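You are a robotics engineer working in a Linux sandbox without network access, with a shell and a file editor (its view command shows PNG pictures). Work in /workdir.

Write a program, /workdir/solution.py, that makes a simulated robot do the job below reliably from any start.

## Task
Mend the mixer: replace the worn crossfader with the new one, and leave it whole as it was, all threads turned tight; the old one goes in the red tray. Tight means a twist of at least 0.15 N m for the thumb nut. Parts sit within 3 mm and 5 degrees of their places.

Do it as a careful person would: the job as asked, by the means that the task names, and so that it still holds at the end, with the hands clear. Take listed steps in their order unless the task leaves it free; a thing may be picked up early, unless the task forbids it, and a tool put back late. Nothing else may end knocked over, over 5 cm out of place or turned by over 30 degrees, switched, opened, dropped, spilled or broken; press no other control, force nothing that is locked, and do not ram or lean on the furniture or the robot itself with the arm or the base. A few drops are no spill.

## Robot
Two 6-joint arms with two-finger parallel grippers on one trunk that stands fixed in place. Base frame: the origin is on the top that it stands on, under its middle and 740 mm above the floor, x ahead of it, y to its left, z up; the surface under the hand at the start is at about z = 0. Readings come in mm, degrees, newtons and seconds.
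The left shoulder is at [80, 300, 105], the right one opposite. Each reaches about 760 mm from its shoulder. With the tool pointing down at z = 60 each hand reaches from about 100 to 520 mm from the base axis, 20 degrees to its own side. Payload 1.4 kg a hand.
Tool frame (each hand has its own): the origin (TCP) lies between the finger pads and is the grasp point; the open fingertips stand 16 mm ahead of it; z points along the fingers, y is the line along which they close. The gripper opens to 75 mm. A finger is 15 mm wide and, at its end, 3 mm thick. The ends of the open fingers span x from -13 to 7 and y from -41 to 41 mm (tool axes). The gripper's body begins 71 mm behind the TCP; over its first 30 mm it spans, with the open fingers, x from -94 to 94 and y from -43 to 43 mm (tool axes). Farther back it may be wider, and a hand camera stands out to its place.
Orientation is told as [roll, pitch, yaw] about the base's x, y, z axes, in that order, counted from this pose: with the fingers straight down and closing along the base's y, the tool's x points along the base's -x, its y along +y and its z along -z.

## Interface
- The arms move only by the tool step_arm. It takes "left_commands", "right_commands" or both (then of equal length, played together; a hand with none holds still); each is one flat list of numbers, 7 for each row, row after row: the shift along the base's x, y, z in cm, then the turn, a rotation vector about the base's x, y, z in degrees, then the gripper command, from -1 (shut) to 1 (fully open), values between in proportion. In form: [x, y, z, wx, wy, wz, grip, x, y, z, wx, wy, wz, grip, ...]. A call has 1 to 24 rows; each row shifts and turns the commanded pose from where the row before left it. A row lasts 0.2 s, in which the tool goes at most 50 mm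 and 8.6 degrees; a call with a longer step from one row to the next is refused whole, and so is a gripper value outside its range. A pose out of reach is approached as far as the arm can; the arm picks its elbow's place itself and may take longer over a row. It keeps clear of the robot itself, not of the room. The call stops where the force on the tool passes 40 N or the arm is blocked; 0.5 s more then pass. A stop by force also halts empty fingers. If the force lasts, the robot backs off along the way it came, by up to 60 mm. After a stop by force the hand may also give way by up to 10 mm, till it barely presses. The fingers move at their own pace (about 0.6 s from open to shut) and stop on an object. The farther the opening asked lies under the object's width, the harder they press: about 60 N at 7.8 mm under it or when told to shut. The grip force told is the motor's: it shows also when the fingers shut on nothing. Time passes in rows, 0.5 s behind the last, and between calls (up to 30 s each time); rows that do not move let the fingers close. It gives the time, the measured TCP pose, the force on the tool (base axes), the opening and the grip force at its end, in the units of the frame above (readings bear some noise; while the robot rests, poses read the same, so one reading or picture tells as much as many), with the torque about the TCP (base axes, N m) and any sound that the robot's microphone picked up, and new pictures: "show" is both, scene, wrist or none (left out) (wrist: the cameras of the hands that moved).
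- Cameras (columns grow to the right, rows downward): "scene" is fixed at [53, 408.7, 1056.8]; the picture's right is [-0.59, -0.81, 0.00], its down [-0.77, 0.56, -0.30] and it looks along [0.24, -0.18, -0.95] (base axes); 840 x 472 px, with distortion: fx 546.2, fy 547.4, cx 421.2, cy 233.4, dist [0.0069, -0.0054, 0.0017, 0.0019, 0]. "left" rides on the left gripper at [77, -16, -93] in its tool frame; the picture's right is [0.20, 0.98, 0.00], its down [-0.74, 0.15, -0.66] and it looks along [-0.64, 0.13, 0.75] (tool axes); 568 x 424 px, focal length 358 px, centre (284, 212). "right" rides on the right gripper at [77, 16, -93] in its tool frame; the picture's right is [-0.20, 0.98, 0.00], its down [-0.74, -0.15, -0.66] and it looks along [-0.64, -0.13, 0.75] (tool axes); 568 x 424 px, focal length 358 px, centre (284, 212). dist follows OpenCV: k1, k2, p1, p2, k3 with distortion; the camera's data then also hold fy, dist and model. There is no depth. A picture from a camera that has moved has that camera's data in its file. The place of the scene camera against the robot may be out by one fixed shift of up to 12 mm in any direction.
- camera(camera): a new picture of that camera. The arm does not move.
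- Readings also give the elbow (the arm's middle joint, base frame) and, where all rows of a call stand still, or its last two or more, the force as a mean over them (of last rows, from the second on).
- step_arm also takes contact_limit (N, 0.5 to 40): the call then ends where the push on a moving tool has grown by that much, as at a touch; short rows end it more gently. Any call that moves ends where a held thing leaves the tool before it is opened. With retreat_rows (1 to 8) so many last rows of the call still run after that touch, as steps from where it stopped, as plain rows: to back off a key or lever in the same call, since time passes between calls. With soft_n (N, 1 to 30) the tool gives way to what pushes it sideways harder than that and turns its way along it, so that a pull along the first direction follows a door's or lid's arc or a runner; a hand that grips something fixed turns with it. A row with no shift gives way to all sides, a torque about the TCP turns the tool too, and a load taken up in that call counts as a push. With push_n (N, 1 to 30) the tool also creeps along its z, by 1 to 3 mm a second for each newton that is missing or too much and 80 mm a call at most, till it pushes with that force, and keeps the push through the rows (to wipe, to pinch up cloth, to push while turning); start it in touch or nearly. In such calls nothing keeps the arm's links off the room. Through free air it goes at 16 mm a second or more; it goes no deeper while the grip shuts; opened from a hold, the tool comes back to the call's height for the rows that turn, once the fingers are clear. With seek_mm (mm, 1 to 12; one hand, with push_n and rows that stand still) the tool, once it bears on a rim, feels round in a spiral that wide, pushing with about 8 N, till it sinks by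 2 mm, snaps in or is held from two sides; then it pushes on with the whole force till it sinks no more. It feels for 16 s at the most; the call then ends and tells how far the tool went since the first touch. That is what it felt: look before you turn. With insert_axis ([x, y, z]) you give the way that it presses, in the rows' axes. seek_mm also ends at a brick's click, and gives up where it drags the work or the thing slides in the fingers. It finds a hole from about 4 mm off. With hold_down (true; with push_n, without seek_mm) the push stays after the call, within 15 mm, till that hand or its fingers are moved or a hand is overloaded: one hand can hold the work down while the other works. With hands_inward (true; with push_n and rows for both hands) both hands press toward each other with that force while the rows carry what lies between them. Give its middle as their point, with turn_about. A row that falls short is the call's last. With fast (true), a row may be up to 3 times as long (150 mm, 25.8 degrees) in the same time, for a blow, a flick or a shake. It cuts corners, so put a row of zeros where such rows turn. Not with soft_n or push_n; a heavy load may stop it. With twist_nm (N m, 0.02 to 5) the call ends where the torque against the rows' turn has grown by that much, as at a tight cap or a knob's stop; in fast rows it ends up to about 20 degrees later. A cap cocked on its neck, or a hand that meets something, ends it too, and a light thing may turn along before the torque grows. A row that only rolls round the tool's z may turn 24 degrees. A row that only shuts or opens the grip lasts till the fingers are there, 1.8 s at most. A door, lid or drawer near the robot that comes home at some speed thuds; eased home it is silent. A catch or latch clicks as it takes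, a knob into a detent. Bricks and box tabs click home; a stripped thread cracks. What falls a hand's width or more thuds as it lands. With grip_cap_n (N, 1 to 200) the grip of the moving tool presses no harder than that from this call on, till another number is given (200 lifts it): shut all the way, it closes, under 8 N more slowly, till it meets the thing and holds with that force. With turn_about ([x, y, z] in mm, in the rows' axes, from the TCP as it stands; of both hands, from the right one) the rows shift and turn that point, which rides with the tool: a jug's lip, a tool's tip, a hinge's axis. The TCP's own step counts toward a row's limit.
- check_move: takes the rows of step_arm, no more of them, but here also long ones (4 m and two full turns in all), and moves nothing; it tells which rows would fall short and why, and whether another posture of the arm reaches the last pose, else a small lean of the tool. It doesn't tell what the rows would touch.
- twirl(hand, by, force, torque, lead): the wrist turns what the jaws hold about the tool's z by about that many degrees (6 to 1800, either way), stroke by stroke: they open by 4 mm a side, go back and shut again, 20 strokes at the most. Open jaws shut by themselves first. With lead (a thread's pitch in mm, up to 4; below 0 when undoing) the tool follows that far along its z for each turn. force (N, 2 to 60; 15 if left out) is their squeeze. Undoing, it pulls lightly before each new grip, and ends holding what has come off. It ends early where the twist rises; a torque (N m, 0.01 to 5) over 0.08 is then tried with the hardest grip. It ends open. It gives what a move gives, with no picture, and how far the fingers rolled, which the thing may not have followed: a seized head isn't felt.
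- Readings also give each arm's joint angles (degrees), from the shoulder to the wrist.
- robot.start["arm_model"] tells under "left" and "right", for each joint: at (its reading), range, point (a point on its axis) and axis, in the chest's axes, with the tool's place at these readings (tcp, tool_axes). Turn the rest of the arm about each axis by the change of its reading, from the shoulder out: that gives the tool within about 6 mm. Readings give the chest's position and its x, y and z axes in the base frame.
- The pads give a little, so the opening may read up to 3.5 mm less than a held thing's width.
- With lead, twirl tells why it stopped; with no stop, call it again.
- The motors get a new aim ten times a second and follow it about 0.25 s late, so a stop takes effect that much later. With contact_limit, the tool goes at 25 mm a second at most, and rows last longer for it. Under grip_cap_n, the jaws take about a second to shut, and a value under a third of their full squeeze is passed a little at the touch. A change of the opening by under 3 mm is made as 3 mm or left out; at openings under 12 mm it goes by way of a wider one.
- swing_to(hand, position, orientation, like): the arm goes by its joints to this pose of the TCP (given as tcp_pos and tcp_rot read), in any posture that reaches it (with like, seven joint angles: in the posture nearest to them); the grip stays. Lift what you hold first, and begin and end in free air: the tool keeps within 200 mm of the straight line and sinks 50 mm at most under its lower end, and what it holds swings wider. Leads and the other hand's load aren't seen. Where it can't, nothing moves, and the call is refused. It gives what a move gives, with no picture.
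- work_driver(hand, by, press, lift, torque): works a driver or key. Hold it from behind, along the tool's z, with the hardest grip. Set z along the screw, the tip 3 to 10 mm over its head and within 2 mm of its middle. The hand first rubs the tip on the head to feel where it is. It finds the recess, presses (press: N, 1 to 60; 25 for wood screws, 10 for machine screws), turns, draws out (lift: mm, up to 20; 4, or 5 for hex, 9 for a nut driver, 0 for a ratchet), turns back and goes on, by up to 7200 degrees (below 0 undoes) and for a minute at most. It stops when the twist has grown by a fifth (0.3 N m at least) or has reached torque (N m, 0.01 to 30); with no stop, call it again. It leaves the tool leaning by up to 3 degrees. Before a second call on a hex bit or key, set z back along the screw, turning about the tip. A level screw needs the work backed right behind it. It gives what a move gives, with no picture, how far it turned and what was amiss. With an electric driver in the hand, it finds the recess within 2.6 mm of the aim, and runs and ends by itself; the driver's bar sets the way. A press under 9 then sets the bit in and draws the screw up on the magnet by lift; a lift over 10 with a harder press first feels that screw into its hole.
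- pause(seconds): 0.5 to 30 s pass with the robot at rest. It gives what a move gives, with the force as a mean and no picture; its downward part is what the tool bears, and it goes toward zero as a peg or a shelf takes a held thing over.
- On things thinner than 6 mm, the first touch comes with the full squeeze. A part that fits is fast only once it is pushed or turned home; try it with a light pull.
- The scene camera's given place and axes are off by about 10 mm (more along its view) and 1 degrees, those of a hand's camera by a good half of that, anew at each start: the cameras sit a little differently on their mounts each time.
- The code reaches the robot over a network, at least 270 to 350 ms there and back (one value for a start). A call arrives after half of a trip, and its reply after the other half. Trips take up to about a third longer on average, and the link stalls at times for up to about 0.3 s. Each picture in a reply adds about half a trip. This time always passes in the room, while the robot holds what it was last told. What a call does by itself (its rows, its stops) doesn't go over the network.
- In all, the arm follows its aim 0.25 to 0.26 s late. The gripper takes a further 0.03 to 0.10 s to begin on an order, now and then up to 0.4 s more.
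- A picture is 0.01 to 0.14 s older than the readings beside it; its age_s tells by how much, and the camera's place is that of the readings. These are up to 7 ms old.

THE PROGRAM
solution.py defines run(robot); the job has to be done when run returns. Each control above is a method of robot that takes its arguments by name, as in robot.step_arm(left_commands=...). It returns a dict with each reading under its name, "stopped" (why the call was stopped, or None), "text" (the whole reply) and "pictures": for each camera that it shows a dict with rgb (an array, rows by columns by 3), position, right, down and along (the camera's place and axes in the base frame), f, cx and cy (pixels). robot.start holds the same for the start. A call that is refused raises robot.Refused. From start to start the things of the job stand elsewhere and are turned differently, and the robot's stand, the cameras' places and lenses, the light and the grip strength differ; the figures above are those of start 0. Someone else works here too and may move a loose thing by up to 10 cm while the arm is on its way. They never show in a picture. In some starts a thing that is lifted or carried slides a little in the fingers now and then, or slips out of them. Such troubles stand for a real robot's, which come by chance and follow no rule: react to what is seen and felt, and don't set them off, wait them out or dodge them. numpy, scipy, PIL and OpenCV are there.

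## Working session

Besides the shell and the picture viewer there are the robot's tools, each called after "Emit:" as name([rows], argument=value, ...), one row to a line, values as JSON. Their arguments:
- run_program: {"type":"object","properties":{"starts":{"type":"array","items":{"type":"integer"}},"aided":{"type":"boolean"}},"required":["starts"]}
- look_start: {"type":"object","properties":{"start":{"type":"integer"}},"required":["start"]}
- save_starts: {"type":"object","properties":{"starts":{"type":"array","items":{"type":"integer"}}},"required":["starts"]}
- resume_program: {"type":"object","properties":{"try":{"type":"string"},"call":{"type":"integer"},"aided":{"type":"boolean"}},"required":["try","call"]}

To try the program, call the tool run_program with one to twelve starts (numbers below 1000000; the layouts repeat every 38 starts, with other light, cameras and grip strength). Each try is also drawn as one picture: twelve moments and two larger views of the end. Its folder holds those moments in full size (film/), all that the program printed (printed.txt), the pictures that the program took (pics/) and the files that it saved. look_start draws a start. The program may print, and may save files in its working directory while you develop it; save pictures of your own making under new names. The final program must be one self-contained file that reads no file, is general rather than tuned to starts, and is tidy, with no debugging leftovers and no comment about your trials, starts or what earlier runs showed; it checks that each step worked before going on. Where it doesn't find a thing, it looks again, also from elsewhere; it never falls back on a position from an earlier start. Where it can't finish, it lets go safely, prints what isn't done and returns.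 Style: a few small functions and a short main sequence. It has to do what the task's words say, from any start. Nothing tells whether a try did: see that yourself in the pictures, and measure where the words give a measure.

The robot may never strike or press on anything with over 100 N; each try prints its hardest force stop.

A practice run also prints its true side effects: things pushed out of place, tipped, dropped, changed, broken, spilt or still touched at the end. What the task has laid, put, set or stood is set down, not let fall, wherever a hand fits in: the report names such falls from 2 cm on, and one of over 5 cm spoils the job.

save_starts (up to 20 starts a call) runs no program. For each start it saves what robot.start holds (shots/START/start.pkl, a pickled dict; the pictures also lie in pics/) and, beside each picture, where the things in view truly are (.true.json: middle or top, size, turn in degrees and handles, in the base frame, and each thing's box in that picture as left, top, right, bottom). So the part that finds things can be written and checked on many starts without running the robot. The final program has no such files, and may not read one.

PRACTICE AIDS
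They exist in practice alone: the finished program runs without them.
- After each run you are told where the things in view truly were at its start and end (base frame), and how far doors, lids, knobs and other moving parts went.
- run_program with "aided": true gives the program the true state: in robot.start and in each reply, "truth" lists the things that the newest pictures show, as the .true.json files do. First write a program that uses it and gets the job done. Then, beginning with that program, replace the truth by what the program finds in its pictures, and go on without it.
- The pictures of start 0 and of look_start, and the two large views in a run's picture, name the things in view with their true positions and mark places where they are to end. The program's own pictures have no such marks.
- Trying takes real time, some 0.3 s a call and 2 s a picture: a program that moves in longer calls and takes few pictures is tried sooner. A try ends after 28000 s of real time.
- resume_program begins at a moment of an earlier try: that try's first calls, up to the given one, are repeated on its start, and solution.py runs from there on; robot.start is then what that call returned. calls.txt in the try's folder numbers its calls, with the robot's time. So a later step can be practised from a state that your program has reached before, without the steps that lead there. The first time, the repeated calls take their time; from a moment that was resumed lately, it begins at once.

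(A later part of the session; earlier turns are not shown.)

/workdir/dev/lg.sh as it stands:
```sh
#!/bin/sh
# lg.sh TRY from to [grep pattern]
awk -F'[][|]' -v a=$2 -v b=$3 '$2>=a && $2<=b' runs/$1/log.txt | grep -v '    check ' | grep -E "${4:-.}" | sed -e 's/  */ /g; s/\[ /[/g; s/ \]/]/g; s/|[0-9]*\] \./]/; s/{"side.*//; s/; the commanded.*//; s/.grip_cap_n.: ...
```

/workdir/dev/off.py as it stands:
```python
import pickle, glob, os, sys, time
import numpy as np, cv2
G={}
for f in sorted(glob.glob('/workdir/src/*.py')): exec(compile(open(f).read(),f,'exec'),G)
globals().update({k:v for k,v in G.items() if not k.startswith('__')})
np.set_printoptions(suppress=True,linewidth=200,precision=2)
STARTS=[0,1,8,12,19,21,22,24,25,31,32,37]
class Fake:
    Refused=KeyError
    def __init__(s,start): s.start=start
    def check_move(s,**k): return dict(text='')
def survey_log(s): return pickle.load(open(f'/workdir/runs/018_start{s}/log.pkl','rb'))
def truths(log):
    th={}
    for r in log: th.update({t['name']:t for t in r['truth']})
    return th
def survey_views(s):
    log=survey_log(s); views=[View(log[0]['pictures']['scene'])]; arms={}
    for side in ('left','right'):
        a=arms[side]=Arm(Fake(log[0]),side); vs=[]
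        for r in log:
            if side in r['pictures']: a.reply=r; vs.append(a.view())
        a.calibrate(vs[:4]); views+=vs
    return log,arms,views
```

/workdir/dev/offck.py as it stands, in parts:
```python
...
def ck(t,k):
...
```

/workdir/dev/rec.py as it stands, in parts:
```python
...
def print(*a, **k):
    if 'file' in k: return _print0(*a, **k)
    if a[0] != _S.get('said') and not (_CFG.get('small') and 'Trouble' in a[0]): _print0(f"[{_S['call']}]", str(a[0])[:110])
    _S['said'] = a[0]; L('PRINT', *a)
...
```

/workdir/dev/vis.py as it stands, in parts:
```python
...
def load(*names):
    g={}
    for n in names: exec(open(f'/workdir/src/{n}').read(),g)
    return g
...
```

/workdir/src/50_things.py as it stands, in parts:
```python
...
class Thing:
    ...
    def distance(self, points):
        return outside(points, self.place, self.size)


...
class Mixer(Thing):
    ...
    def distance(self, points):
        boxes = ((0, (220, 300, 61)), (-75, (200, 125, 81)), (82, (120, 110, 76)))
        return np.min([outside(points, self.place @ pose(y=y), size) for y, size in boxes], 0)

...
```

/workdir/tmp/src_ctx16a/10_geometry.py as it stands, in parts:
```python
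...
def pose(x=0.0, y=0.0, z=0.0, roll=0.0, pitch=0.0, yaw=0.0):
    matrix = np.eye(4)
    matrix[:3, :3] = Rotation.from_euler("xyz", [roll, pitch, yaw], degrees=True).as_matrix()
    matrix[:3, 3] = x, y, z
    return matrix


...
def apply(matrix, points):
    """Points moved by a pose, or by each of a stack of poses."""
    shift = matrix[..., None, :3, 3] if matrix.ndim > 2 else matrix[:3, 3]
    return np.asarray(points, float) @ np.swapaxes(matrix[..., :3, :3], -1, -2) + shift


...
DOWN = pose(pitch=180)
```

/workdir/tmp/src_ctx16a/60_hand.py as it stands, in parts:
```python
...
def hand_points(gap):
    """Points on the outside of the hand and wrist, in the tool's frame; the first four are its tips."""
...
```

```bash
cd /workdir; ls runs | tail -30; W=190 sh dev/lg.sh 049_start370 64 78; cat src/40_arm*
```

```text
047_start215
047_start222
047_start259
047_start274
047_start288
047_start290
047_start291
047_start303
048_start304
048_start306
048_start308
048_start310
048_start313
048_start317
048_start321
048_start331
048_start334
048_start335
049_start343
049_start345
049_start347
049_start353
049_start354
049_start356
049_start361
049_start367
049_start370
049_start375
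050_start345
051_start375
[64|170] plan new crossfader w7.8 lean30 to [520. 457. 2.8] roll -96->-77
[66] l 24 d [-28.1 16.7 16.1] [-32. 7.2 87.7] -> [270. 264.1 82.3] [0.8 29.8 120.7] gap 26.2 F [-1.3 -0.2 0.2] Tz -0.05 
[67] l 5 d [0.8 0. 0.8] [-0.1 -0.9 -0.2] -> [270.4 264.5 83.] [0.4 30.1 120.3] gap 26.2 F [0. -0.3 -0.5] Tz 0.03 PIC 
[67|185] find new crossfader 1 (array([286.9, 233.4, 4.1]), 30, np.float64(0.0))
[67|185] locate new crossfader at [286.9 233.4 4.1] up [0. -1. 0.] hd 30 truth []
[68] l 15 d [-9.2 12.9 -46.] [0.4 -0.6 0.2] -> [261.4 277.6 38.2] [-0.6 30.1 120.1] gap 26.2 F [-0.6 0.2 -0.2] Tz -0.02 PIC 
[68|190] track new crossfader True q=0.83 moved [-4.5 -3. 1.7 1. -1.7 -0.3] miss [21. -47.2 -32.4]
[69] l 13 d [1.3 -14. -21.1] [1.1 -1.5 -0.4] -> [272.4 269.7 25.9] [-6.4 29.8 116.6] gap 26.0 F [-2.6 -0.9 11.9] Tz 0.24 PIC 
[69|194] track new crossfader True q=0.84 moved [1.3 -1.5 -1.4 0.2 -0.3 0.1] miss [11.3 -40.7 -21.5]
[70] l 12 d [-9. -7.7 -9.6] [-1.4 2.5 0.3] -> [274.1 268.7 22.6] [-7.1 29.4 116.6] gap 25.9 F [-4.5 -0.2 17.6] Tz 0.33 PIC 
[70|198] track new crossfader True q=0.81 moved [0.3 -0.8 -1.5 -0. 0.1 -1.1] miss [10. -40.6 -19.7]
[71] l 12 d [-9.9 -7.2 -6.5] [-2.1 2.9 -1.] -> [274.5 267. 21.9] [-6.5 29.9 115.7] gap 25.9 F [-5.9 -0.6 24.8] Tz 0.48 PIC 
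[71|202] track new crossfader True q=0.85 moved [-0.2 -2.9 -1.5 -0. 0.2 -1.2] miss [9.4 -41.8 -20.5]
[72] l 12 d [-10.4 -7.7 -6.9] [-1.3 2.9 -1.1] -> [274.3 265. 19.9] [-6.3 29.5 115.1] gap 25.8 F [-7.8 0.3 30.7] Tz 0.68 PIC 
[72|206] track new crossfader True q=0.82 moved [-0.9 -1.5 -1.2 -0. 0.1 -0.3] miss [8.6 -41.4 -19.6]
[72|206] PRINT Trouble: the fingers do not get around the new crossfader.
[73] l 1 d [0. 0. 0.] [0. 0. 0.] -> [275. 264.7 20.1] [-6.5 29.7 114.9] gap 25.9 F [-6.4 0.2 30.9] Tz 0.62 
[75] l 5 d [8.1 3.3 46.7] [0. 0. 0.] -> [239.6 246.4 37.5] [8. 28.9 121.9] gap 26.2 F [0.3 1. -0.2] Tz -0.06 PIC 
[77] l 24 d [-63.4 11.6 110.7] [29.8 -28.6 -133.9] -> [177.9 256. 149.3] [-1.1 -0.1 -18.] gap 74.8 F [1.3 0.8 -0.2] Tz 0.05 
[78] l 12 d [-0. 0. 0.] [0. 0. 0.] -> [178. 256.7 151.8] [-0.9 0. -18.6] gap 74.8 F [-0.2 -0.4 0.2] Tz -0.02 PIC 
[78|219] find new crossfader 1 (array([291.7, 208.1, 11.5]), 42, np.float64(-0.01))
[78|219] locate new crossfader at [291.7 208.1 11.5] up [0. -1. -0.] hd 42 truth []


# ---------------------------------------------------------------- the arms

SHOULDER, UPPER_ARM, FOREARM, WRIST_LINK, HAND = (20, 0, 105), 264, 252.2, 75, (44, 0, 164)
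SHAKE = np.array([-0.5, 0.5, -0.5, 1, -1, -1])
MAST, STILL = np.array([-40, -5]), np.zeros(6)
FELL_SHORT = "a pose is out of reach"


class Arm:
    """An arm's reach, readings and moves. A posture lists its joints' angles from the base out."""

    def __init__(self, robot, side):
        self.robot, self.side, self.reply, self.opening, self.sounds = robot, side, robot.start, 75, ""
        foot = np.add(robot.start["arm_model"][side]["point"][0], robot.start["chest position"])
        self.base = pose(*foot[:2])
        self.inward = -np.sign(foot[1])
        swing = sorted((173 * self.inward, -148 * self.inward))
        self.limits = np.array([swing, (-88, 118), (10, 161), (-74, 101.5), (-88, 88), (-118, 118)]).T
        self.mount, self.gains = inv(self.tool) @ camera_pose(robot.start["pictures"][side]), 1
        self.aim, self.droop, self.residue, self.hitch = self.tool, STILL, STILL, None

    def read(self, name):
        return self.reply[f"{self.side}_{name}"]

    @property
    def tool(self):
        return pose(*self.read("tcp_pos"), *self.read("tcp_rot")) @ DOWN

    def tool_at(self, posture):
        swing, shoulder, elbow, wrist, sway, roll = posture
        return (self.base @ pose(yaw=swing) @ pose(*SHOULDER, pitch=shoulder) @ pose(z=UPPER_ARM, pitch=elbow)
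                @ pose(z=FOREARM, pitch=wrist) @ pose(z=WRIST_LINK, roll=sway) @ pose(yaw=roll) @ pose(*HAND))

    def posture(self, tools):
        wrists = inv(self.base) @ np.asarray(tools) @ inv(pose(*HAND))
        x, y, z = np.moveaxis(wrists[..., :3, 3], -1, 0)
        swing = np.arctan2(y, x)
        cos, sin = np.cos(swing)[..., None], np.sin(swing)[..., None]
        outward = cos * wrists[..., 0, :3] + sin * wrists[..., 1, :3]
        across = cos * wrists[..., 1, :3] - sin * wrists[..., 0, :3]
        pitch = np.arctan2(outward[..., 2], wrists[..., 2, 2]) % (2 * np.pi)
        far = np.hypot(x, y) - SHOULDER[0] - WRIST_LINK * np.sin(pitch)
        high = z - SHOULDER[2] - WRIST_LINK * np.cos(pitch)
        stretch = (far ** 2 + high ** 2 - UPPER_ARM ** 2 - FOREARM ** 2) / (2 * UPPER_ARM * FOREARM)
        elbow = np.arccos(np.clip(stretch, -1, 1))
        shoulder = np.arctan2(far, high) - np.arctan2(FOREARM * np.sin(elbow), UPPER_ARM + FOREARM * np.cos(elbow))
        sway, roll = np.arcsin(np.clip(-across[..., 2], -1, 1)), np.arctan2(across[..., 0], across[..., 1])
        return np.degrees(np.stack([swing, shoulder, elbow, pitch - shoulder - elbow, sway, roll], -1))

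    def slack(self, tools):
        """How many degrees the joints have to spare at these poses; below 0 they are out of reach."""
        posture = self.posture(tools)
        return np.minimum(posture - self.limits[0], self.limits[1] - posture).min(-1)

    def off_mast(self, tools):
        """How far the forearm stays from the camera's mast at these poses."""
        wrists = (tools @ inv(pose(*HAND)))[..., :3, 3]
        wrists, mast = ((points[..., :2] - self.base[:2, 3]) @ (1, 1j) for points in (wrists, MAST))
        return np.abs(mast - wrists * np.clip((mast / wrists).real, 0, 1))

    def commands(self, steps):
        rows = [np.r_[step[:3] / 10, step[3:], self.opening / 37.5 - 1] for step in steps]
        return {f"{self.side}_commands": np.ravel(rows).tolist()}

    def reaches(self, path, onward=()):
        """Whether the rest of the robot lets the arm follow a path and go on through a few more poses."""
        picks = np.unique(np.linspace(0, len(path) - 1, 24 - len(onward)).round().astype(int))
        steps = steps_along([self.tool, *np.array(path)[picks], *onward])
        try:
            return "would meet" not in self.robot.check_move(**self.commands(steps))["text"]
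        except self.robot.Refused:
            return True

    def play(self, steps, look=False, **options):
        """Runs steps of shift and turn; tells whether they ran to their end.

        Rows count in tenths of a mm and of a degree, so what rounding leaves over is carried on.
        """
        sums = self.residue + np.cumsum(steps, 0)
        steps, self.residue = np.diff(sums.round(1), axis=0, prepend=0), sums[-1] - sums[-1].round(1)
        for first in range(0, len(steps), 24):
            part, show = steps[first:first + 24], "wrist" if look and first + 24 >= len(steps) else "none"
            try:
                self.reply = self.robot.step_arm(**self.commands(part), show=show, **options)
            except self.robot.Refused as refusal:
                raise Trouble(f"a move was refused ({refusal})")
            self.sounds += str(self.reply.get("heard"))
            self.hitch = self.reply["stopped"] or ("out of reach" in self.reply["text"] and FELL_SHORT)
            self.aim = self.tool if self.hitch else reduce(stepped, part, self.aim)
            if self.hitch:
                return False
        return True

    def run(self, steps, look=False, **options):
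        if not self.play(steps, look, **options):
            raise Trouble(self.hitch)

    def relax(self, lower=0):
        """Takes the aim back to where the tool is, or a little lower, so that it hardly presses."""
        self.play(split(step_between(self.aim, pose(z=-lower) @ stepped(self.tool, self.droop)), 8))

    def free_joints(self):
        """Takes a joint that is stuck at its end off it, by one small turn about the fingertips."""
        if self.slack(self.aim) < 0.5:
            turns = 5 * np.r_[np.eye(6)[3:], -np.eye(6)[3:]]
            self.play([max(turns, key=lambda turn: self.slack(stepped(self.aim, turn)))])

    def aims(self, postures):
        return [self.tool_at(posture) for posture in np.clip(postures, self.limits[0] + 0.5, self.limits[1] - 0.5)]

    def follow(self, path, look=False, settle=False, pace=35):
        """Moves through poses; settle ends with a fading shake, which takes the joints' friction out."""
        postures = self.posture(path) + self.posture(self.aim) - self.posture(self.tool)
        steps = [row for step in steps_along([self.aim, *self.aims(postures)]) for row in split(step, pace)]
        if settle:
            shares = np.r_[0, np.linspace(1, 0, 9) * (-1) ** np.arange(9)]
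            steps += steps_along(self.aims(postures[-1] + np.outer(shares, SHAKE)))
        self.run(steps + [STILL] * look, look)
        if settle:
            self.droop = step_between(self.tool, self.aim)

    def rise(self, height, pace=6):
        """Moves the aim up or down; tells how far the tool followed."""
        before = self.tool[2, 3]
        self.run(split(np.r_[0, 0, height, 0, 0, 0], pace))
        return self.tool[2, 3] - before

    def set_opening(self, opening, **options):
        self.opening = min(opening, 75)
        self.play([STILL], **options)

    def swept(self, start, goal):
        """The poses on the way from one pose to another when all joints turn evenly."""
        first, last = self.posture([start, goal])
        count = int(np.abs(last - first).max() / 5) + 2
        return [self.tool_at(posture) for posture in np.linspace(first, last, count)[1:]]

    def bearing(self, point):
        x, y, _ = apply(inv(self.base), point)
        return np.degrees(np.arctan2(y, x)), np.hypot(x, y)

    def lookout(self, swing, radius=120):
        """A high pose near the arm's foot, with the camera looking outward."""
        return self.base @ pose(yaw=np.clip(swing, *self.limits[:, 0] * 0.95)) @ pose(radius, 0, 150) @ DOWN

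    def scan(self, swings):
        """The views from lookouts at these swings toward the other arm."""
        views = []
        for swing in swings:
            self.follow(self.swept(self.tool, self.lookout(swing * self.inward)), look=True)
            views.append(self.view())
        return views

    def view(self):
        if self.side not in self.reply["pictures"]:
            self.play([STILL], look=True)
        hand = fingers(self.read("finger_gap")) + PALM
        return View(self.reply["pictures"][self.side], self.tool @ self.mount, [(hand, self.tool)]).balanced(self.gains)

    def calibrate(self, views):
        """Corrects the camera's colours, and its mount by the open fingers, which stand out in the views' mean."""
        self.gains = colour_gains(views)
        views = [view.balanced(self.gains) for view in views]
        mean = View({**self.robot.start["pictures"][self.side], "rgb": np.mean([v.rgb for v in views], 0)}, self.mount)
        spread = (5, 5, 5, 0.3, 0.3, 0.3)
        trials = [fit(mean, fingers(75), pose(4 * k, 0, -5 * k), spread, search=30) for k in (-1, 0, 1)]
        self.mount = inv(max(trials, key=lambda trial: trial[1])[0]) @ self.mount
        for view in views:
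            view.camera = view.hand[0][1] @ self.mount


def split(step, pace):
    count = int(max(norm(step[:3]) / pace, norm(step[3:]) / 8)) + 1
    return [step / count] * count
```

```bash
cd /workdir; W=230 sh dev/lg.sh 049_start370 0 66 'survey|locate|find|plan|PRINT' | head -30; grep -i -A12 "truly\|at its start" runs/049_start370/*.txt | head -40; python3 dev/show.py 049_start370 1 2 67 68 69 72
```

```text
[7|22] find mixer 10 (array([384.5, 23.4, 14.]), -170, np.float64(1.0))
[23|74] find red tray 26 (array([348.7, 410.3, -0.6]), 116, np.float64(1.0))
[23|74] find new crossfader 26 (array([232.8, 216.8, 4.5]), 22, np.float64(0.0))
[26|113] find mixer 1 (array([387.6, 35.8, 5.3]), -170, np.float64(1.0))
[26|113] locate mixer at [387.6 35.8 5.3] up [-0.1 0. 1.] hd -170 truth []
[40|113] plan new crossfader w21.4 lean0 to [285.5 230.5 10.] roll -35->-36
[42|134] find new crossfader 1 (array([242.9, 207.2, 11.9]), 23, np.float64(0.0))
[42|134] locate new crossfader at [242.9 207.2 11.9] up [0. -1. 0.] hd 23 truth []
[48|150] plan new crossfader w21.4 lean0 to [285.5 230.5 10.] roll -38->-36
[60|170] find new crossfader 1 (array([288.9, 231.4, 10.3]), 30, np.float64(0.0))
[60|170] locate new crossfader at [288.9 231.4 10.3] up [-0. -1. 0.] hd 30 truth []
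[64|170] plan new crossfader w7.8 lean30 to [520. 457. 2.8] roll -96->-77
```

View /workdir/tmp/o.png

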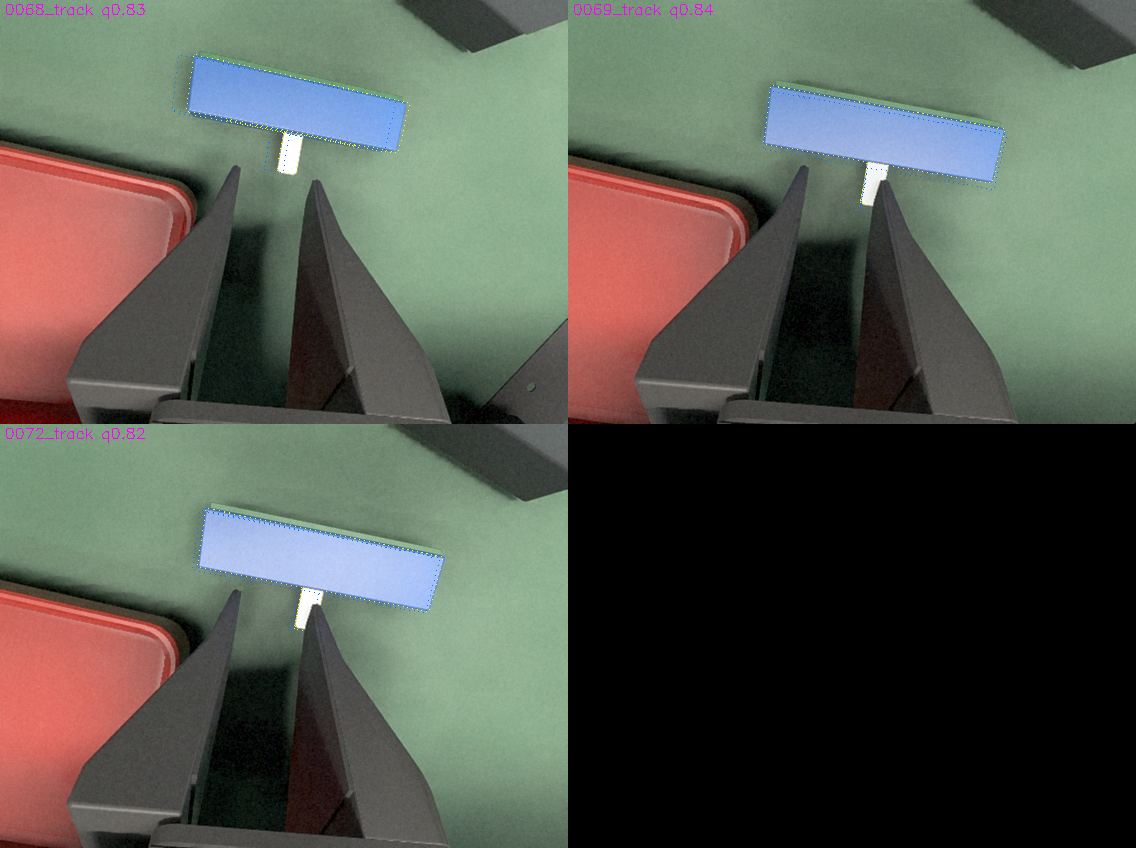

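```bash
cd /workdir; ls runs/049_start370; cat dev/offck.py; cat src/55_bench*; grep -n "TRAY\|red tray" src/* | head
```

```text
calls.txt
ck00.pkl
ck01.pkl
ck02.pkl
ck03.pkl
ck04.pkl
ck05.pkl
ck06.pkl
ck07.pkl
ck08.pkl
ck09.pkl
ck10.pkl
ck11.pkl
ck12.pkl
ck13.pkl
ck14.pkl
film
film.png
finds
fits
log.txt
pics
printed.txt
solution.py
"""offline checkpoint loader: hand, helper, tray, fader = ck(TRY, step)"""
import sys; sys.path.insert(0,'/workdir/dev')
from off import *
def ck(t,k):
    d=pickle.load(open(f'/workdir/runs/{t}/ck{k:02d}.pkl','rb')); robot=Fake(pickle.load(open('/workdir/shots/0/start.pkl','rb')))
    arms=[Arm(robot,s) for s in (d['side'],'left' if d['side']=='right' else 'right')]
    mixer,tray,fader=Mixer(),red_tray(),crossfader("new crossfader",BLUE,BLUE); al=[mixer,tray,fader,mixer.fader,mixer.plate,*mixer.nuts,*mixer.caps]
    for th,p,r in zip(al,d['places'],d['raised']): th.place,th.raised=p,r
    things=[al[i] for i in d['loose']]; mixer.parts=[al[i] for i in d['parts']]; hands=[]
    for a,b,h in zip(arms,arms[::-1],d['hands']):
        a.mount=h['mount']; bench=Bench.__new__(Bench); bench.things,bench.fixtures=things,robot_parts(a,b); xx,yy=np.meshgrid(*[np.arange(360)*5]*2); bench.cells=np.dstack([xx-600,yy-900,0*xx]); bench.mat,bench.open=h['mat'].astype(np.float32),h['open'].astype(np.float32)
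        hands.append(Hand(a,bench,mixer))
    hands[0].helper,hands[1].helper=hands[::-1]
    for th,l in zip(al,d.get("lost",[])): th.lost=l
    return hands[0],hands[1],tray,fader
def why(h,th,g,site=None):
    site=site or h.site_of(th); tools=h.tools(site,g); sl=[h.arm.slack(pose(z=l)@tools).min() for l in (0,20,45,75)]; pts=apply(tools,hand_points(g.opening))
    return f"w{g.width} lean{g.lean} slack {np.round(sl)} down {tools[0,0,2,2]:.2f} room {h.bench.room(pts,[th,site.host]).min():.0f} body {h.bench.room(pts[...,16:,:],[th]).min():.0f} low {pts[...,4:,2].min():.0f} rate {h.rate(th,site,g)[0]:.0f}"


# ---------------------------------------------------------------- room on the bench

class Site(namedtuple("Site", "places bonus host grips", defaults=[()])):
    """Places to choose from, in the frame of the thing that hosts them, if any; and grips, if not the usual ones."""

    @property
    def frame(self):
        return self.host.place if self.host else UPRIGHT

    def thinned(self, most):
        if len(self.places) <= most:
            return self
        kept = np.random.default_rng(0).permutation(len(self.places))[:most]
        return self._replace(places=self.places[kept], bonus=self.bonus[kept])


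def robot_parts(arm, other):
    """What one arm has to keep clear of: first its own foot, then the camera's mast and the other arm at rest."""
    mast = [Thing("mast", size, place=pose(*MAST)) for size in ((100, 100, 70), (50, 50, 800))]
    foot = Thing("foot", (80, 80, 135), place=arm.base)
    return [foot, *mast, Thing("arm", (260, 120, 600), place=other.base @ pose(70))]


class Bench:
    """Where the mat is free, and how far points are from what is known or may be in the way."""
    CORNER, CELL, COUNT = np.array([-600, -900]), 5, 360

    def __init__(self, views, things, fixtures):
        self.things, self.fixtures = things, fixtures
        known = [(thing.shape, thing.place) for thing in things]
        across, along = np.meshgrid(*[np.arange(self.COUNT) * self.CELL] * 2)
        self.cells = np.dstack([across + self.CORNER[0], along + self.CORNER[1], 0 * across])
        tally = np.zeros(across.shape)
        for view in views:
            ahead = apply(inv(view.camera), self.cells)[..., 2] > 0
            away = norm(self.cells[..., :2] - view.camera[:2, 3], axis=-1)
            weight = 1 / (1 + (away / 250) ** 4) if view.hand else 0.04
            votes = np.maximum(view.votes(MAT, known), view.deep_shadow - np.float32(1))
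            tally += ahead * weight * view.overhead(votes, pose(*self.CORNER), self.CELL, self.COUNT)
        under_part = np.min([thing.distance(self.cells) for thing in things if thing.seat is not None], 0) < 45
        mat = (cv2.medianBlur((tally > 0.05).astype(np.uint8), 3) > 0) | under_part
        beside = self.room(self.cells[..., None, :])
        hidden = (beside < 50) | (fixtures[0].distance(self.cells) < 85) | ((beside < 150) & (tally > -0.05))
        self.mat, self.open = self.depth(mat), self.depth(mat | hidden)

    def depth(self, region):
        """How far each cell lies inside a region; below 0 outside it."""
        inside, outside = (cv2.distanceTransform(part.astype(np.uint8), cv2.DIST_L2, 5) for part in (region, ~region))
        return (inside - outside) * self.CELL

    def least(self, chart, points):
        cells = np.clip((points[..., :2] - self.CORNER) / self.CELL + 0.5, 0, self.COUNT - 1).astype(int)
        return chart[cells[..., 1], cells[..., 0]].min(-1)

    def room(self, points, skipped=()):
        things = [thing for thing in self.things + self.fixtures if thing not in skipped]
        return np.min([thing.distance(points).min(-1) for thing in things], 0)

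    def comfort(self, points, skipped=()):
        """Up to 25 for sets of points well clear of everything; below 0 where they may touch."""
        room = np.minimum(self.room(points, skipped) - 5, 25)
        trust = np.interp(self.least(self.open, points), (-30, 30), (0, 1))
        return np.minimum(room, 5) + np.clip(room - 5, 0, 20) * trust

    def under(self, thing):
        """The known thing that a thing lies or leans on, or None."""
        points = (thing.middle + 0.8 * (apply(thing.place, thing.points) - thing.middle)) * (1, 1, 0)
        hosts = [other for other in self.things
                 if other is not thing and not other.small and other.size[1] >= thing.size[1]]
        return next((other for other in hosts if other.distance(points + (0, 0, other.middle[2])).min() < -2), None)

    def spots(self, thing, rest, base, near, skipped):
        """The places on the mat around an arm's base at which a thing would lie well, best near a point.

        There is little room for the hand beside the mast and the arm's foot, and for a broad thing to pass the mast.
        """
        cells = self.cells[::4, ::4][self.mat[::4, ::4] > thing.size.min() / 2 + 12]
        cells = cells[norm(cells - base[:3, 3], axis=1) < 480 + thing.size.max() / 3]
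        places = np.tile([pose(yaw=yaw) @ rest for yaw in range(0, 360, 15)], (len(cells), 1, 1, 1))
        places[..., :3, 3] += cells[:, None]
        places = places[self.least(self.mat, apply(places, thing.points)) > 0]
        points = apply(places, thing.points)
        margin = np.minimum(self.least(self.mat, points), self.room(points, [thing, skipped]) - 10)
        offsets = (places[:, :2, 3] - base[:2, 3]) @ (1, 1j)
        swings = np.abs(np.angle(offsets / ((near[:2] - base[:2, 3]) @ (1, 1j)), deg=True))
        handy = np.interp(np.abs(offsets), (130, 230, 390, 480), (-35, 10, 10, 1))
        handy -= np.interp(swings, (50, 180), (0, 25))
        handy -= np.interp(norm(places[:, :2, 3] - MAST, axis=1) + thing.size[0] / 2, (170, 220, 260), (40, 6, 0))
        handy -= np.interp(places[:, 0, 3], (0, 100), (thing.size[1] / 2, 0))
        bonus = np.interp(margin, (0, 10, 35), (-30, 10, 35)) + handy - 0.03 * norm(places[:, :2, 3] - near[:2], axis=1)
        return Site(places[margin > 0], bonus[margin > 0], None)
src/50_things.py:166:    return Thing("red tray", (150, 110, 25), shape=tray_shape(), tint=RED)
```

```bash
cd /workdir; cat > tmp/q370.py <<'E'
import sys; sys.path.insert(0,'/workdir/dev')
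from offck import *
h,o,tray,fader=ck('049_start370',0)
print('tray',tray.place[:3,3].round(1),np.degrees(np.arctan2(tray.place[1,0],tray.place[0,0])))
h2,_,tray2,_=ck('049_start370',8)
print('tray later',tray2.place[:3,3].round(1),np.degrees(np.arctan2(tray2.place[1,0],tray2.place[0,0])))
for nm,p,r in (('68',[261.4,277.6,38.2],[-0.6,30.1,120.1]),('69',[272.4,269.7,25.9],[-6.4,29.8,116.6]),('72',[274.3,265,19.9],[-6.3,29.5,115.1]),('goal',[266,262,8],[0,30,120])):
    t=pose(*p,*r)@DOWN; pts=apply(t,hand_points(26)); d=tray.distance(pts); i=d.argmin(); print(nm,d.min().round(1),pts[i].round(0),hand_points(26)[i], 'lowest', pts[4:,2].min().round(1))
    f=h.bench.fixtures[0].distance(pts); print('  foot',f.min().round(0))
E
python3 tmp/q370.py; ls shots | wc -l; python3 - <<'E'
import json,glob
for f in glob.glob('/workdir/shots/28/pics/*scene.true.json'):
    for t in json.load(open(f)) if isinstance(json.load(open(f)),list) else json.load(open(f)).get('things',[]): print(t)
E
```

```text
tray [348.7 410.3  -0.6] 116.16200862494195
tray later [334.  367.6  -2.1] -156.31986331223885
68 55.4 [239. 400.  53.] [-94. -43. -71.] lowest 29.7
  foot 67.0
69 46.1 [250. 392.  45.] [-94. -43. -71.] lowest 15.6
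  foot 71.0
72 41.3 [256. 387.  39.] [-94. -43. -71.] lowest 9.7
  foot 74.0
goal 49.5 [245. 385.  22.] [-94. -43. -71.] lowest -0.3
  foot 70.0
40
{'name': 'scratch mixer', 'centre': [388.0, 47.0, 38.0], 'size': [220.0, 300.0, 76.0], 'yaw': -166.0, 'tilt': 0, 'foot_top_z': [0.0, 76.0], 'box': [430, 126, 569, 274]}
{'name': 'face plate', 'centre': [369.0, 120.0, 69.0], 'size': [218.0, 147.0, 21.0], 'yaw': -166.0, 'tilt': 0, 'foot_top_z': [58.0, 79.0], 'box': [427, 170, 532, 270]}
{'name': 'thumb nut', 'centre': [440.0, 187.0, 69.0], 'size': [24.0, 24.0, 16.0], 'yaw': -166.0, 'tilt': 0, 'foot_top_z': [61.0, 77.0], 'box': [429, 205, 439, 215]}
{'name': 'black fader cap', 'centre': [413.0, 93.0, 72.0], 'size': [24.0, 14.0, 18.0], 'yaw': -166.0, 'tilt': 0, 'foot_top_z': [63.0, 81.0], 'box': [467, 190, 479, 203]}
{'name': 'thumb nut', 'centre': [275.0, 144.0, 69.0], 'size': [24.0, 24.0, 16.0], 'yaw': -166.0, 'tilt': 0, 'foot_top_z': [61.0, 77.0], 'box': [488, 248, 499, 259]}
{'name': 'black fader cap', 'centre': [344.0, 75.0, 72.0], 'size': [24.0, 14.0, 18.0], 'yaw': -166.0, 'tilt': 0, 'foot_top_z': [63.0, 81.0], 'box': [492, 207, 504, 220]}
{'name': 'red fader cap', 'centre': [361.0, 151.0, 72.0], 'size': [14.0, 24.0, 18.0], 'yaw': -166.0, 'tilt': 0, 'foot_top_z': [63.0, 81.0], 'box': [462, 220, 473, 233]}
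{'name': 'worn crossfader', 'centre': [361.0, 151.0, 54.0], 'size': [84.0, 20.0, 38.0], 'yaw': -166.0, 'tilt': 0, 'foot_top_z': [35.0, 73.0], 'box': [457, 221, 477, 237]}
{'name': 'scrap tray', 'top': [328.0, 375.0, 4.0], 'size': [144.0, 104.0], 'yaw': -150.0}
{'name': 'cable tie tub', 'centre': [389.0, -346.0, 56.0], 'size': [64.0, 64.0, 112.0], 'yaw': -135.0, 'tilt': 0, 'foot_top_z': [0.0, 112.0], 'box': [597, 85, 636, 131]}
{'name': 'red tray', 'centre': [328.0, 375.0, 13.0], 'size': [150.0, 110.0, 25.0], 'yaw': -150.0, 'tilt': 0, 'foot_top_z': [0.0, 25.0], 'box': [359, 269, 436, 336]}
{'name': 'jack packet', 'centre': [297.0, -424.0, 20.0], 'size': [100.0, 60.0, 40.0], 'yaw': -128.0, 'tilt': 0, 'foot_top_z': [0.0, 40.0], 'box': [637, 111, 678, 140]}
{'name': 'contact cleaner tin', 'centre': [212.0, -509.0, 70.0], 'size': [48.0, 48.0, 140.0], 'yaw': -135.0, 'tilt': 0, 'foot_top_z': [0.0, 140.0], 'box': [716, 96, 740, 138]}
{'name': 'leaflet', 'centre': [792.0, 248.0, 133.0], 'size': [420.0, 193.0, 265.0], 'yaw': -143.0, 'tilt': 0, 'foot_top_z': [0.0, 265.0], 'box': [233, 37, 420, 173]}
```

```bash
cd /workdir; cat src/30_vision*
```

```text
# ---------------------------------------------------------------- fitting shapes to pictures

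TINTS, MAT_HUE = (RED, BLUE, MAT, SILVER, BLACK), np.array([0.79, 1, 0.775])


class View:
    """A picture with the pose of its camera and the parts of the robot that show in it."""
    blur = 0.7

    def __init__(self, picture, camera=None, hand=()):
        self.rgb, self.hand = picture["rgb"], list(hand)
        self.lens = np.array([picture["f"], picture.get("fy", picture["f"])])
        self.centre = np.array([picture["cx"], picture["cy"]]) - 0.5
        self.matrix = np.r_[np.c_[np.diag(self.lens), self.centre], [(0, 0, 1)]]
        if picture.get("dist") is not None:
            self.rgb = cv2.undistort(self.rgb, self.matrix, np.asarray(picture["dist"], float))
        self.size = np.array(self.rgb.shape[1::-1])
        self.camera = camera_pose(picture) if camera is None else camera

    def balanced(self, gains):
        self.rgb = np.clip(self.rgb * gains + 0.5, 0, 255).astype(np.uint8)
        return self

    @cached_property
    def smooth(self):
        return blurred(self.rgb, self.blur)

    def tone(self, rgb):
        """Colours as this view shows them."""
        return rgb

    def project(self, points):
        """Pixels of points that are given in the camera's frame."""
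        return points[..., :2] / np.maximum(points[..., 2:], 1) * self.lens + self.centre

    def pixels(self, points):
        return self.project(apply(inv(self.camera), points))

    def inside(self, pixels, margin=0):
        return ((pixels >= margin) & (pixels <= self.size - 1 - margin)).all(-1)

    def overhead(self, image, corner, cell, count):
        """An image of this view, laid onto a square grid that starts at a pose."""
        plane = (inv(self.camera) @ corner)[:3, [0, 1, 3]] * (cell, cell, 1)
        return cv2.warpPerspective(image, self.matrix @ plane, (count, count), flags=cv2.WARP_INVERSE_MAP)

    def toned(self, tone, blur):
        view = copy(self)
        view.tone, view.blur = tone, blur
        view.rgb = view.smooth = blurred(tone(np.float32(self.rgb)), blur)
        return view

    @property
    def plain(self):
        return self

    @cached_property
    def hues(self):
        """This view without its brightness, and so without shadows."""
        return self.toned(lambda rgb: 1000 * (rgb + 4) / (rgb + 4).sum(-1, keepdims=True), 1.8)

    @cached_property
    def lifted(self):
        """This view with its dark parts brought out."""
        return self.toned(lambda rgb: 70 * np.log(rgb + 3), 1.0)

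    @cached_property
    def coarse(self):
        """This view at a quarter of its size, in which a fit reaches farther."""
        (f, fy), (cx, cy) = self.lens / 4, (self.centre + 0.5) / 4
        rgb = cv2.resize(np.float32(self.rgb), None, fx=0.25, fy=0.25, interpolation=cv2.INTER_AREA)
        return View(dict(rgb=rgb, f=f, fy=fy, cx=cx, cy=cy), self.camera, self.hand)

    @cached_property
    def tints(self):
        """For each of the tints, where the picture may show it. The mat sets the white balance."""
        soft = blurred(self.rgb, 1.2) + 4
        r, g, b = np.moveaxis(soft, -1, 0)
        green = (g > 1.15 * r) & (g > 1.08 * b) & (g > 50)
        masks = tints_of(soft * MAT / np.median(soft[green], 0) if green.mean() > 0.03 else soft)
        masks[TINTS.index(BLUE)] |= (b > 200) & (b > r + 25) & (b > g + 5)
        return masks

    @cached_property
    def dark_spots(self):
        """Where the picture is darker than it is all around."""
        grey = (self.lifted.rgb.max(-1) / 1.6).astype(np.uint8)
        return grey < cv2.medianBlur(grey, 121) - 11.0

    @cached_property
    def deep_shadow(self):
        """Where the picture is dark and greenish, as the mat is right under a hand."""
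        r, g, b = np.moveaxis(blurred(self.rgb, 3), -1, 0)
        return (g > 1.3 * r) & (g > 1.1 * b) & (g < 45)

    def votes(self, tint, others, beside=True):
        """1 where the picture has this tint, -1 where it has not, 0 where a known thing is in the way.

        For what may lie on the other things, not beside them, only their parts of this tint are in the way.
        Black may shine light on the mat; on other things it has to be darker than they are.
        """
        colours, _, owner = render(self, self.hand + others)
        alike = tints_of(colours)[TINTS.index(tint)] & (colours != PANEL).any(-1)
        in_the_way = (owner >= 0) & (beside | (owner < len(self.hand)) | alike)
        hidden = cv2.dilate(in_the_way.astype(np.uint8), np.ones((5, 5)))
        shown = self.tints[TINTS.index(tint)]
        if tint is BLACK:
            shown = np.where(owner >= 0, shown & self.dark_spots, shown | self.tints[TINTS.index(SILVER)])
        return np.where(shown, 1, -1).astype(np.float32) * (1 - hidden)


def colour_gains(views):
    """The gains that take a camera's colour cast out of its views, so that the mat has its own hue."""
    soft = np.concatenate([blurred(view.rgb, 1.2) for view in views]) + 4
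    r, g, b = np.moveaxis(soft, -1, 0)
    green = (g * g > 1.27 * r * b) & (g > 0.97 * np.maximum(r, b)) & (g > 50)
    return MAT_HUE * np.median(g[green, None] / soft[green], 0) if green.mean() > 0.03 else 1


def tints_of(rgb):
    r, g, b = np.moveaxis(rgb, -1, 0)
    red, blue = r > 1.5 * np.maximum(g, b), (b > 1.3 * g) & (b > 1.7 * r) & (b > 42)
    green = (g > 1.25 * r) & (g > 1.13 * b) & (g < 2.4 * r) & (g > 35)
    grey = ~(red | blue | green)
    return np.array([red, blue, green, grey & (g > 95), grey & (g < 120)])


def camera_pose(picture):
    matrix = np.eye(4)
    axes = np.column_stack([picture["right"], picture["down"], picture["along"]])
    matrix[:3, :3] = Rotation.from_matrix(axes).as_matrix()
    matrix[:3, 3] = picture["position"]
    return matrix


def sample(image, pixels):
    grid = pixels.reshape(len(pixels), -1, 2).astype(np.float32)
    values = cv2.remap(image, grid, None, cv2.INTER_LINEAR, borderMode=cv2.BORDER_REPLICATE)
    return values.reshape(pixels.shape[:-1] + image.shape[2:])


def blurred(image, sigma):
    return cv2.GaussianBlur(np.float32(image), (0, 0), sigma)


def relief(image, width):
    """The span of an image's values around each pixel."""
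    return cv2.morphologyEx(image, cv2.MORPH_GRADIENT, np.ones((width, width)))


def clip_near(corners, near=15):
    """The part of a polygon that lies in front of the camera."""
    if corners[:, 2].min() >= near:
        return corners
    kept = []
    for a, b in zip(corners, np.roll(corners, -1, 0)):
        if a[2] >= near:
            kept.append(a)
        if (a[2] >= near) != (b[2] >= near):
            kept.append(a + (b - a) * (near - a[2]) / (b[2] - a[2]))
    return np.array(kept)


def render(view, things):
    """Flat colours, inverse depth and the index of the thing seen, for (shape, pose) pairs."""
    width, height = view.size
    colours = np.full((height, width, 3), MAT, np.float32)
    nearness = np.zeros((height, width), np.float32)
    owner = np.full((height, width), -1, np.int8)
    us, vs = ((np.arange(n, dtype=np.float32) - c) / f for n, c, f in zip(view.size, view.centre, view.lens))
    for index, (shape, place) in enumerate(things):
        local = inv(view.camera) @ place
        for corners, normal, colour in shape.faces:
            corners, normal = apply(local, corners), local[:3, :3] @ normal
            distance = normal @ corners[0]
            if distance > -0.1 or corners[:, 2].max() < 16:
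                continue
            outline = view.project(clip_near(corners))
            u0, v0 = np.clip(outline.min(0), 0, view.size).astype(int)
            u1, v1 = np.clip(outline.max(0) + 2, 0, view.size).astype(int)
            if u0 >= u1 or v0 >= v1:
                continue
            mask = np.zeros((v1 - v0, u1 - u0), np.uint8)
            cv2.fillPoly(mask, [((outline - (u0, v0)) * 16).round().astype(np.int32)], 1, shift=4)
            a, b, c = normal / distance
            near = np.minimum(a * us[u0:u1] + b * vs[v0:v1, None] + c, 1 / max(corners[:, 2].min(), 15))
            box = np.s_[v0:v1, u0:u1]
            won = (mask > 0) & (near > nearness[box])
            colours[box][won], nearness[box][won], owner[box][won] = colour, near[won], index
    return colours, nearness, owner


class Edges:
    """Points on those edges of a shape that should show in a view, with the contrast across them."""

    def __init__(self, view, shape, place, others, faint):
        local, shape = inv(view.camera) @ place, shape.shaded(place)
        self.ends, thin = shape.outline(inv(local)[:3, 3])
        spans = norm(np.diff(view.project(apply(local, self.ends)), axis=1)[:, 0], axis=1)
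        counts = np.clip((spans / 5).round(), 1, 70).astype(int)
        which = np.repeat(np.arange(len(counts)), counts)
        share = np.concatenate([(np.arange(n) + 0.5) / n for n in counts])[:, None]
        self.ends, self.thin, self.share = self.ends[which], thin[which], share
        self.points = self.ends[:, 0] * (1 - share) + self.ends[:, 1] * share
        self.contrast = np.zeros_like(self.points)
        seen, pixels, normals = self.projected(view, local)
        colours, nearness, owner = render(view, [(shape, place), *others])
        sides = pixels[:, None] + normals[:, None] * np.array([-2.2, 0, 2.2])[:, None]
        u, v = np.clip(sides.round(), 0, view.size - 1).astype(int).T
        depth = 1 / np.maximum(nearness[v, u], 1e-5)
        before, on, after = view.tone(colours[v, u])
        self.contrast = np.where(self.thin[:, None], on, after - before)
        covered = (owner[v, u] > 0) & (depth < seen[:, 2] - 2)
        strong = norm(self.contrast, axis=1) > np.where(self.thin, 150, faint)
        keep = (seen[:, 2] > 20) & view.inside(pixels, 3) & (depth[1] > seen[:, 2] * 0.98 - 1)
        keep &= ~covered.any(0) & (owner[v, u] == 0).any(0) & strong
        for name in ("ends", "thin", "share", "points", "contrast"):
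            setattr(self, name, getattr(self, name)[keep])
        self.contrast /= norm(self.contrast, axis=1, keepdims=True)

    def projected(self, view, local):
        """The points in the camera's frame, their pixels and the edges' normals in the picture."""
        seen = apply(local, self.points)
        pixels = view.project(seen)
        along = view.project(seen + 0.01 * (self.ends[:, 1] - self.ends[:, 0]) @ local[:3, :3].T) - pixels
        along /= norm(along, axis=1, keepdims=True) + 1e-12
        return seen, pixels, along[:, ::-1] * (-1, 1)

    def match(self, view, pixels, normals, reach):
        """How far across each edge the picture shows it, and how clearly (0 to 1)."""
        offsets = np.arange(-reach - 2, reach + 2.1, 0.5)
        across = pixels[:, None] + normals[:, None] * offsets[:, None]
        along = normals[:, None, ::-1] * (1.5, -1.5)
        colour = sum(sample(view.smooth, across + k * along) for k in (-1, 0, 1)) / 3
        profile = np.einsum("nkc,nc->nk", colour, self.contrast)
        rise = profile[:, 6:-2] - profile[:, 2:-6]
        dip = (profile[:, 8:] + profile[:, :-8] - 2 * profile[:, 4:-4]) * 0.7
        response = np.where(self.thin[:, None], dip, rise)
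        offsets = offsets[4:-4]
        middle = response[:, 1:-1]
        peaks = (middle >= response[:, :-2]) & (middle > response[:, 2:]) & (middle > 0)
        best = (peaks * np.abs(middle) * np.exp(-0.5 * (offsets[1:-1] / reach) ** 2)).argmax(1)
        rows = np.arange(len(best))
        left, top, right = (response[rows, best + k] for k in (0, 1, 2))
        found = offsets[best + 1] + np.clip(0.25 * (right - left) / (2 * top - left - right + 1e-6), -0.5, 0.5)
        return found, peaks[rows, best] * top ** 2 / (top ** 2 + 12 ** 2)

    def best_shifts(self, view, local, reach, count):
        """The shifts in the picture at which the edges fit best, with their scores."""
        _, pixels, normals = self.projected(view, local)
        chosen = np.arange(0, len(pixels), len(pixels) // 250 + 1)
        steps = np.arange(-reach, reach + 1, 2.0)
        shifts = np.stack(np.meshgrid(steps, steps), -1).reshape(-1, 2)
        spots, across = pixels[chosen, None] + shifts, normals[chosen, None] * 2.5
        soft = blurred(view.rgb, 1.6)
        change = sample(soft, spots + across) - sample(soft, spots - across)
        rise = np.einsum("nkc,nc->nk", change, self.contrast[chosen])
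        score = (rise / (np.abs(rise) + 25) * view.inside(spots)).mean(0).reshape(len(steps), -1)
        peaks = np.flatnonzero(score >= cv2.dilate(score, np.ones((5, 5))))
        return [(score.flat[k], shifts[k]) for k in peaks[np.argsort(-score.flat[peaks])[:count]]]


def refine(view, edges, place, guess, spread, reaches):
    """Least squares on the edges, held toward a guess; gives the pose and the share that fits."""
    for reach in reaches:
        local = inv(view.camera) @ place
        seen, pixels, normals = edges.projected(view, local)
        offsets, clarity = edges.match(view, pixels, normals, reach)
        clarity = clarity * view.inside(pixels, 2)
        pull = normals * view.lens / seen[:, 2:]
        pull = np.c_[pull, -(pull * seen[:, :2]).sum(1) / seen[:, 2]] @ local[:3, :3]
        jacobian = np.c_[pull, np.radians(np.cross(edges.points, pull))]
        drift, step = to_twist(inv(guess) @ place), np.zeros(6)
        prior = 1 / np.square(spread)
        for scale in (reach / 2, reach / 3, reach / 4, reach / 4):
            weight = 0.5 * clarity / (1 + ((offsets - jacobian @ step) / scale) ** 2) ** 2
            weighted = jacobian.T * weight
            step = np.linalg.solve(weighted @ jacobian + np.diag(prior), weighted @ offsets - prior * drift)
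        place = place @ to_pose(step)
    return place, np.mean(clarity * np.exp(-0.5 * ((offsets - jacobian @ step) / (0.5 + 0.57 * view.blur)) ** 2))


def fit(view, shape, guess, spread, others=(), search=0, faint=30):
    """The pose of a shape near a guess, and how well it fits (0 to 1).

    spread tells the guess's doubt along and about the shape's axes; search, in pixels, lets the
    shape be sought that far from where the guess shows it; edges of less contrast than faint are left out.
    Printed lines only count at the end, because one scale mark looks like the next.
    """
    edges = Edges(view, Shape(shape.faces), guess, others, faint)
    if len(edges.points) < 8:
        return guess, 0.0
    local = inv(view.camera) @ guess
    middle = apply(local, edges.points).mean(0)
    shifts = [shift for _, shift in edges.best_shifts(view, local, search, 3)] if search else []
    trials = []
    for shift in [np.zeros(2), *shifts]:
        moved = pose(*(view.camera[:3, :3] @ np.r_[shift * middle[2] / view.lens, 0])) @ guess
        trials.append(refine(view, edges, moved, guess, spread, (8, 8, 6, 6, 4, 4, 3) if search else (5, 4, 3)))
    place = max(trials, key=lambda trial: trial[1])[0]
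    edges = Edges(view, shape, place, others, faint)
    if len(edges.points) < 8:
        return guess, 0.0
    return refine(view, edges, place, guess, spread, (4, 3, 2.5, 2.5))
```

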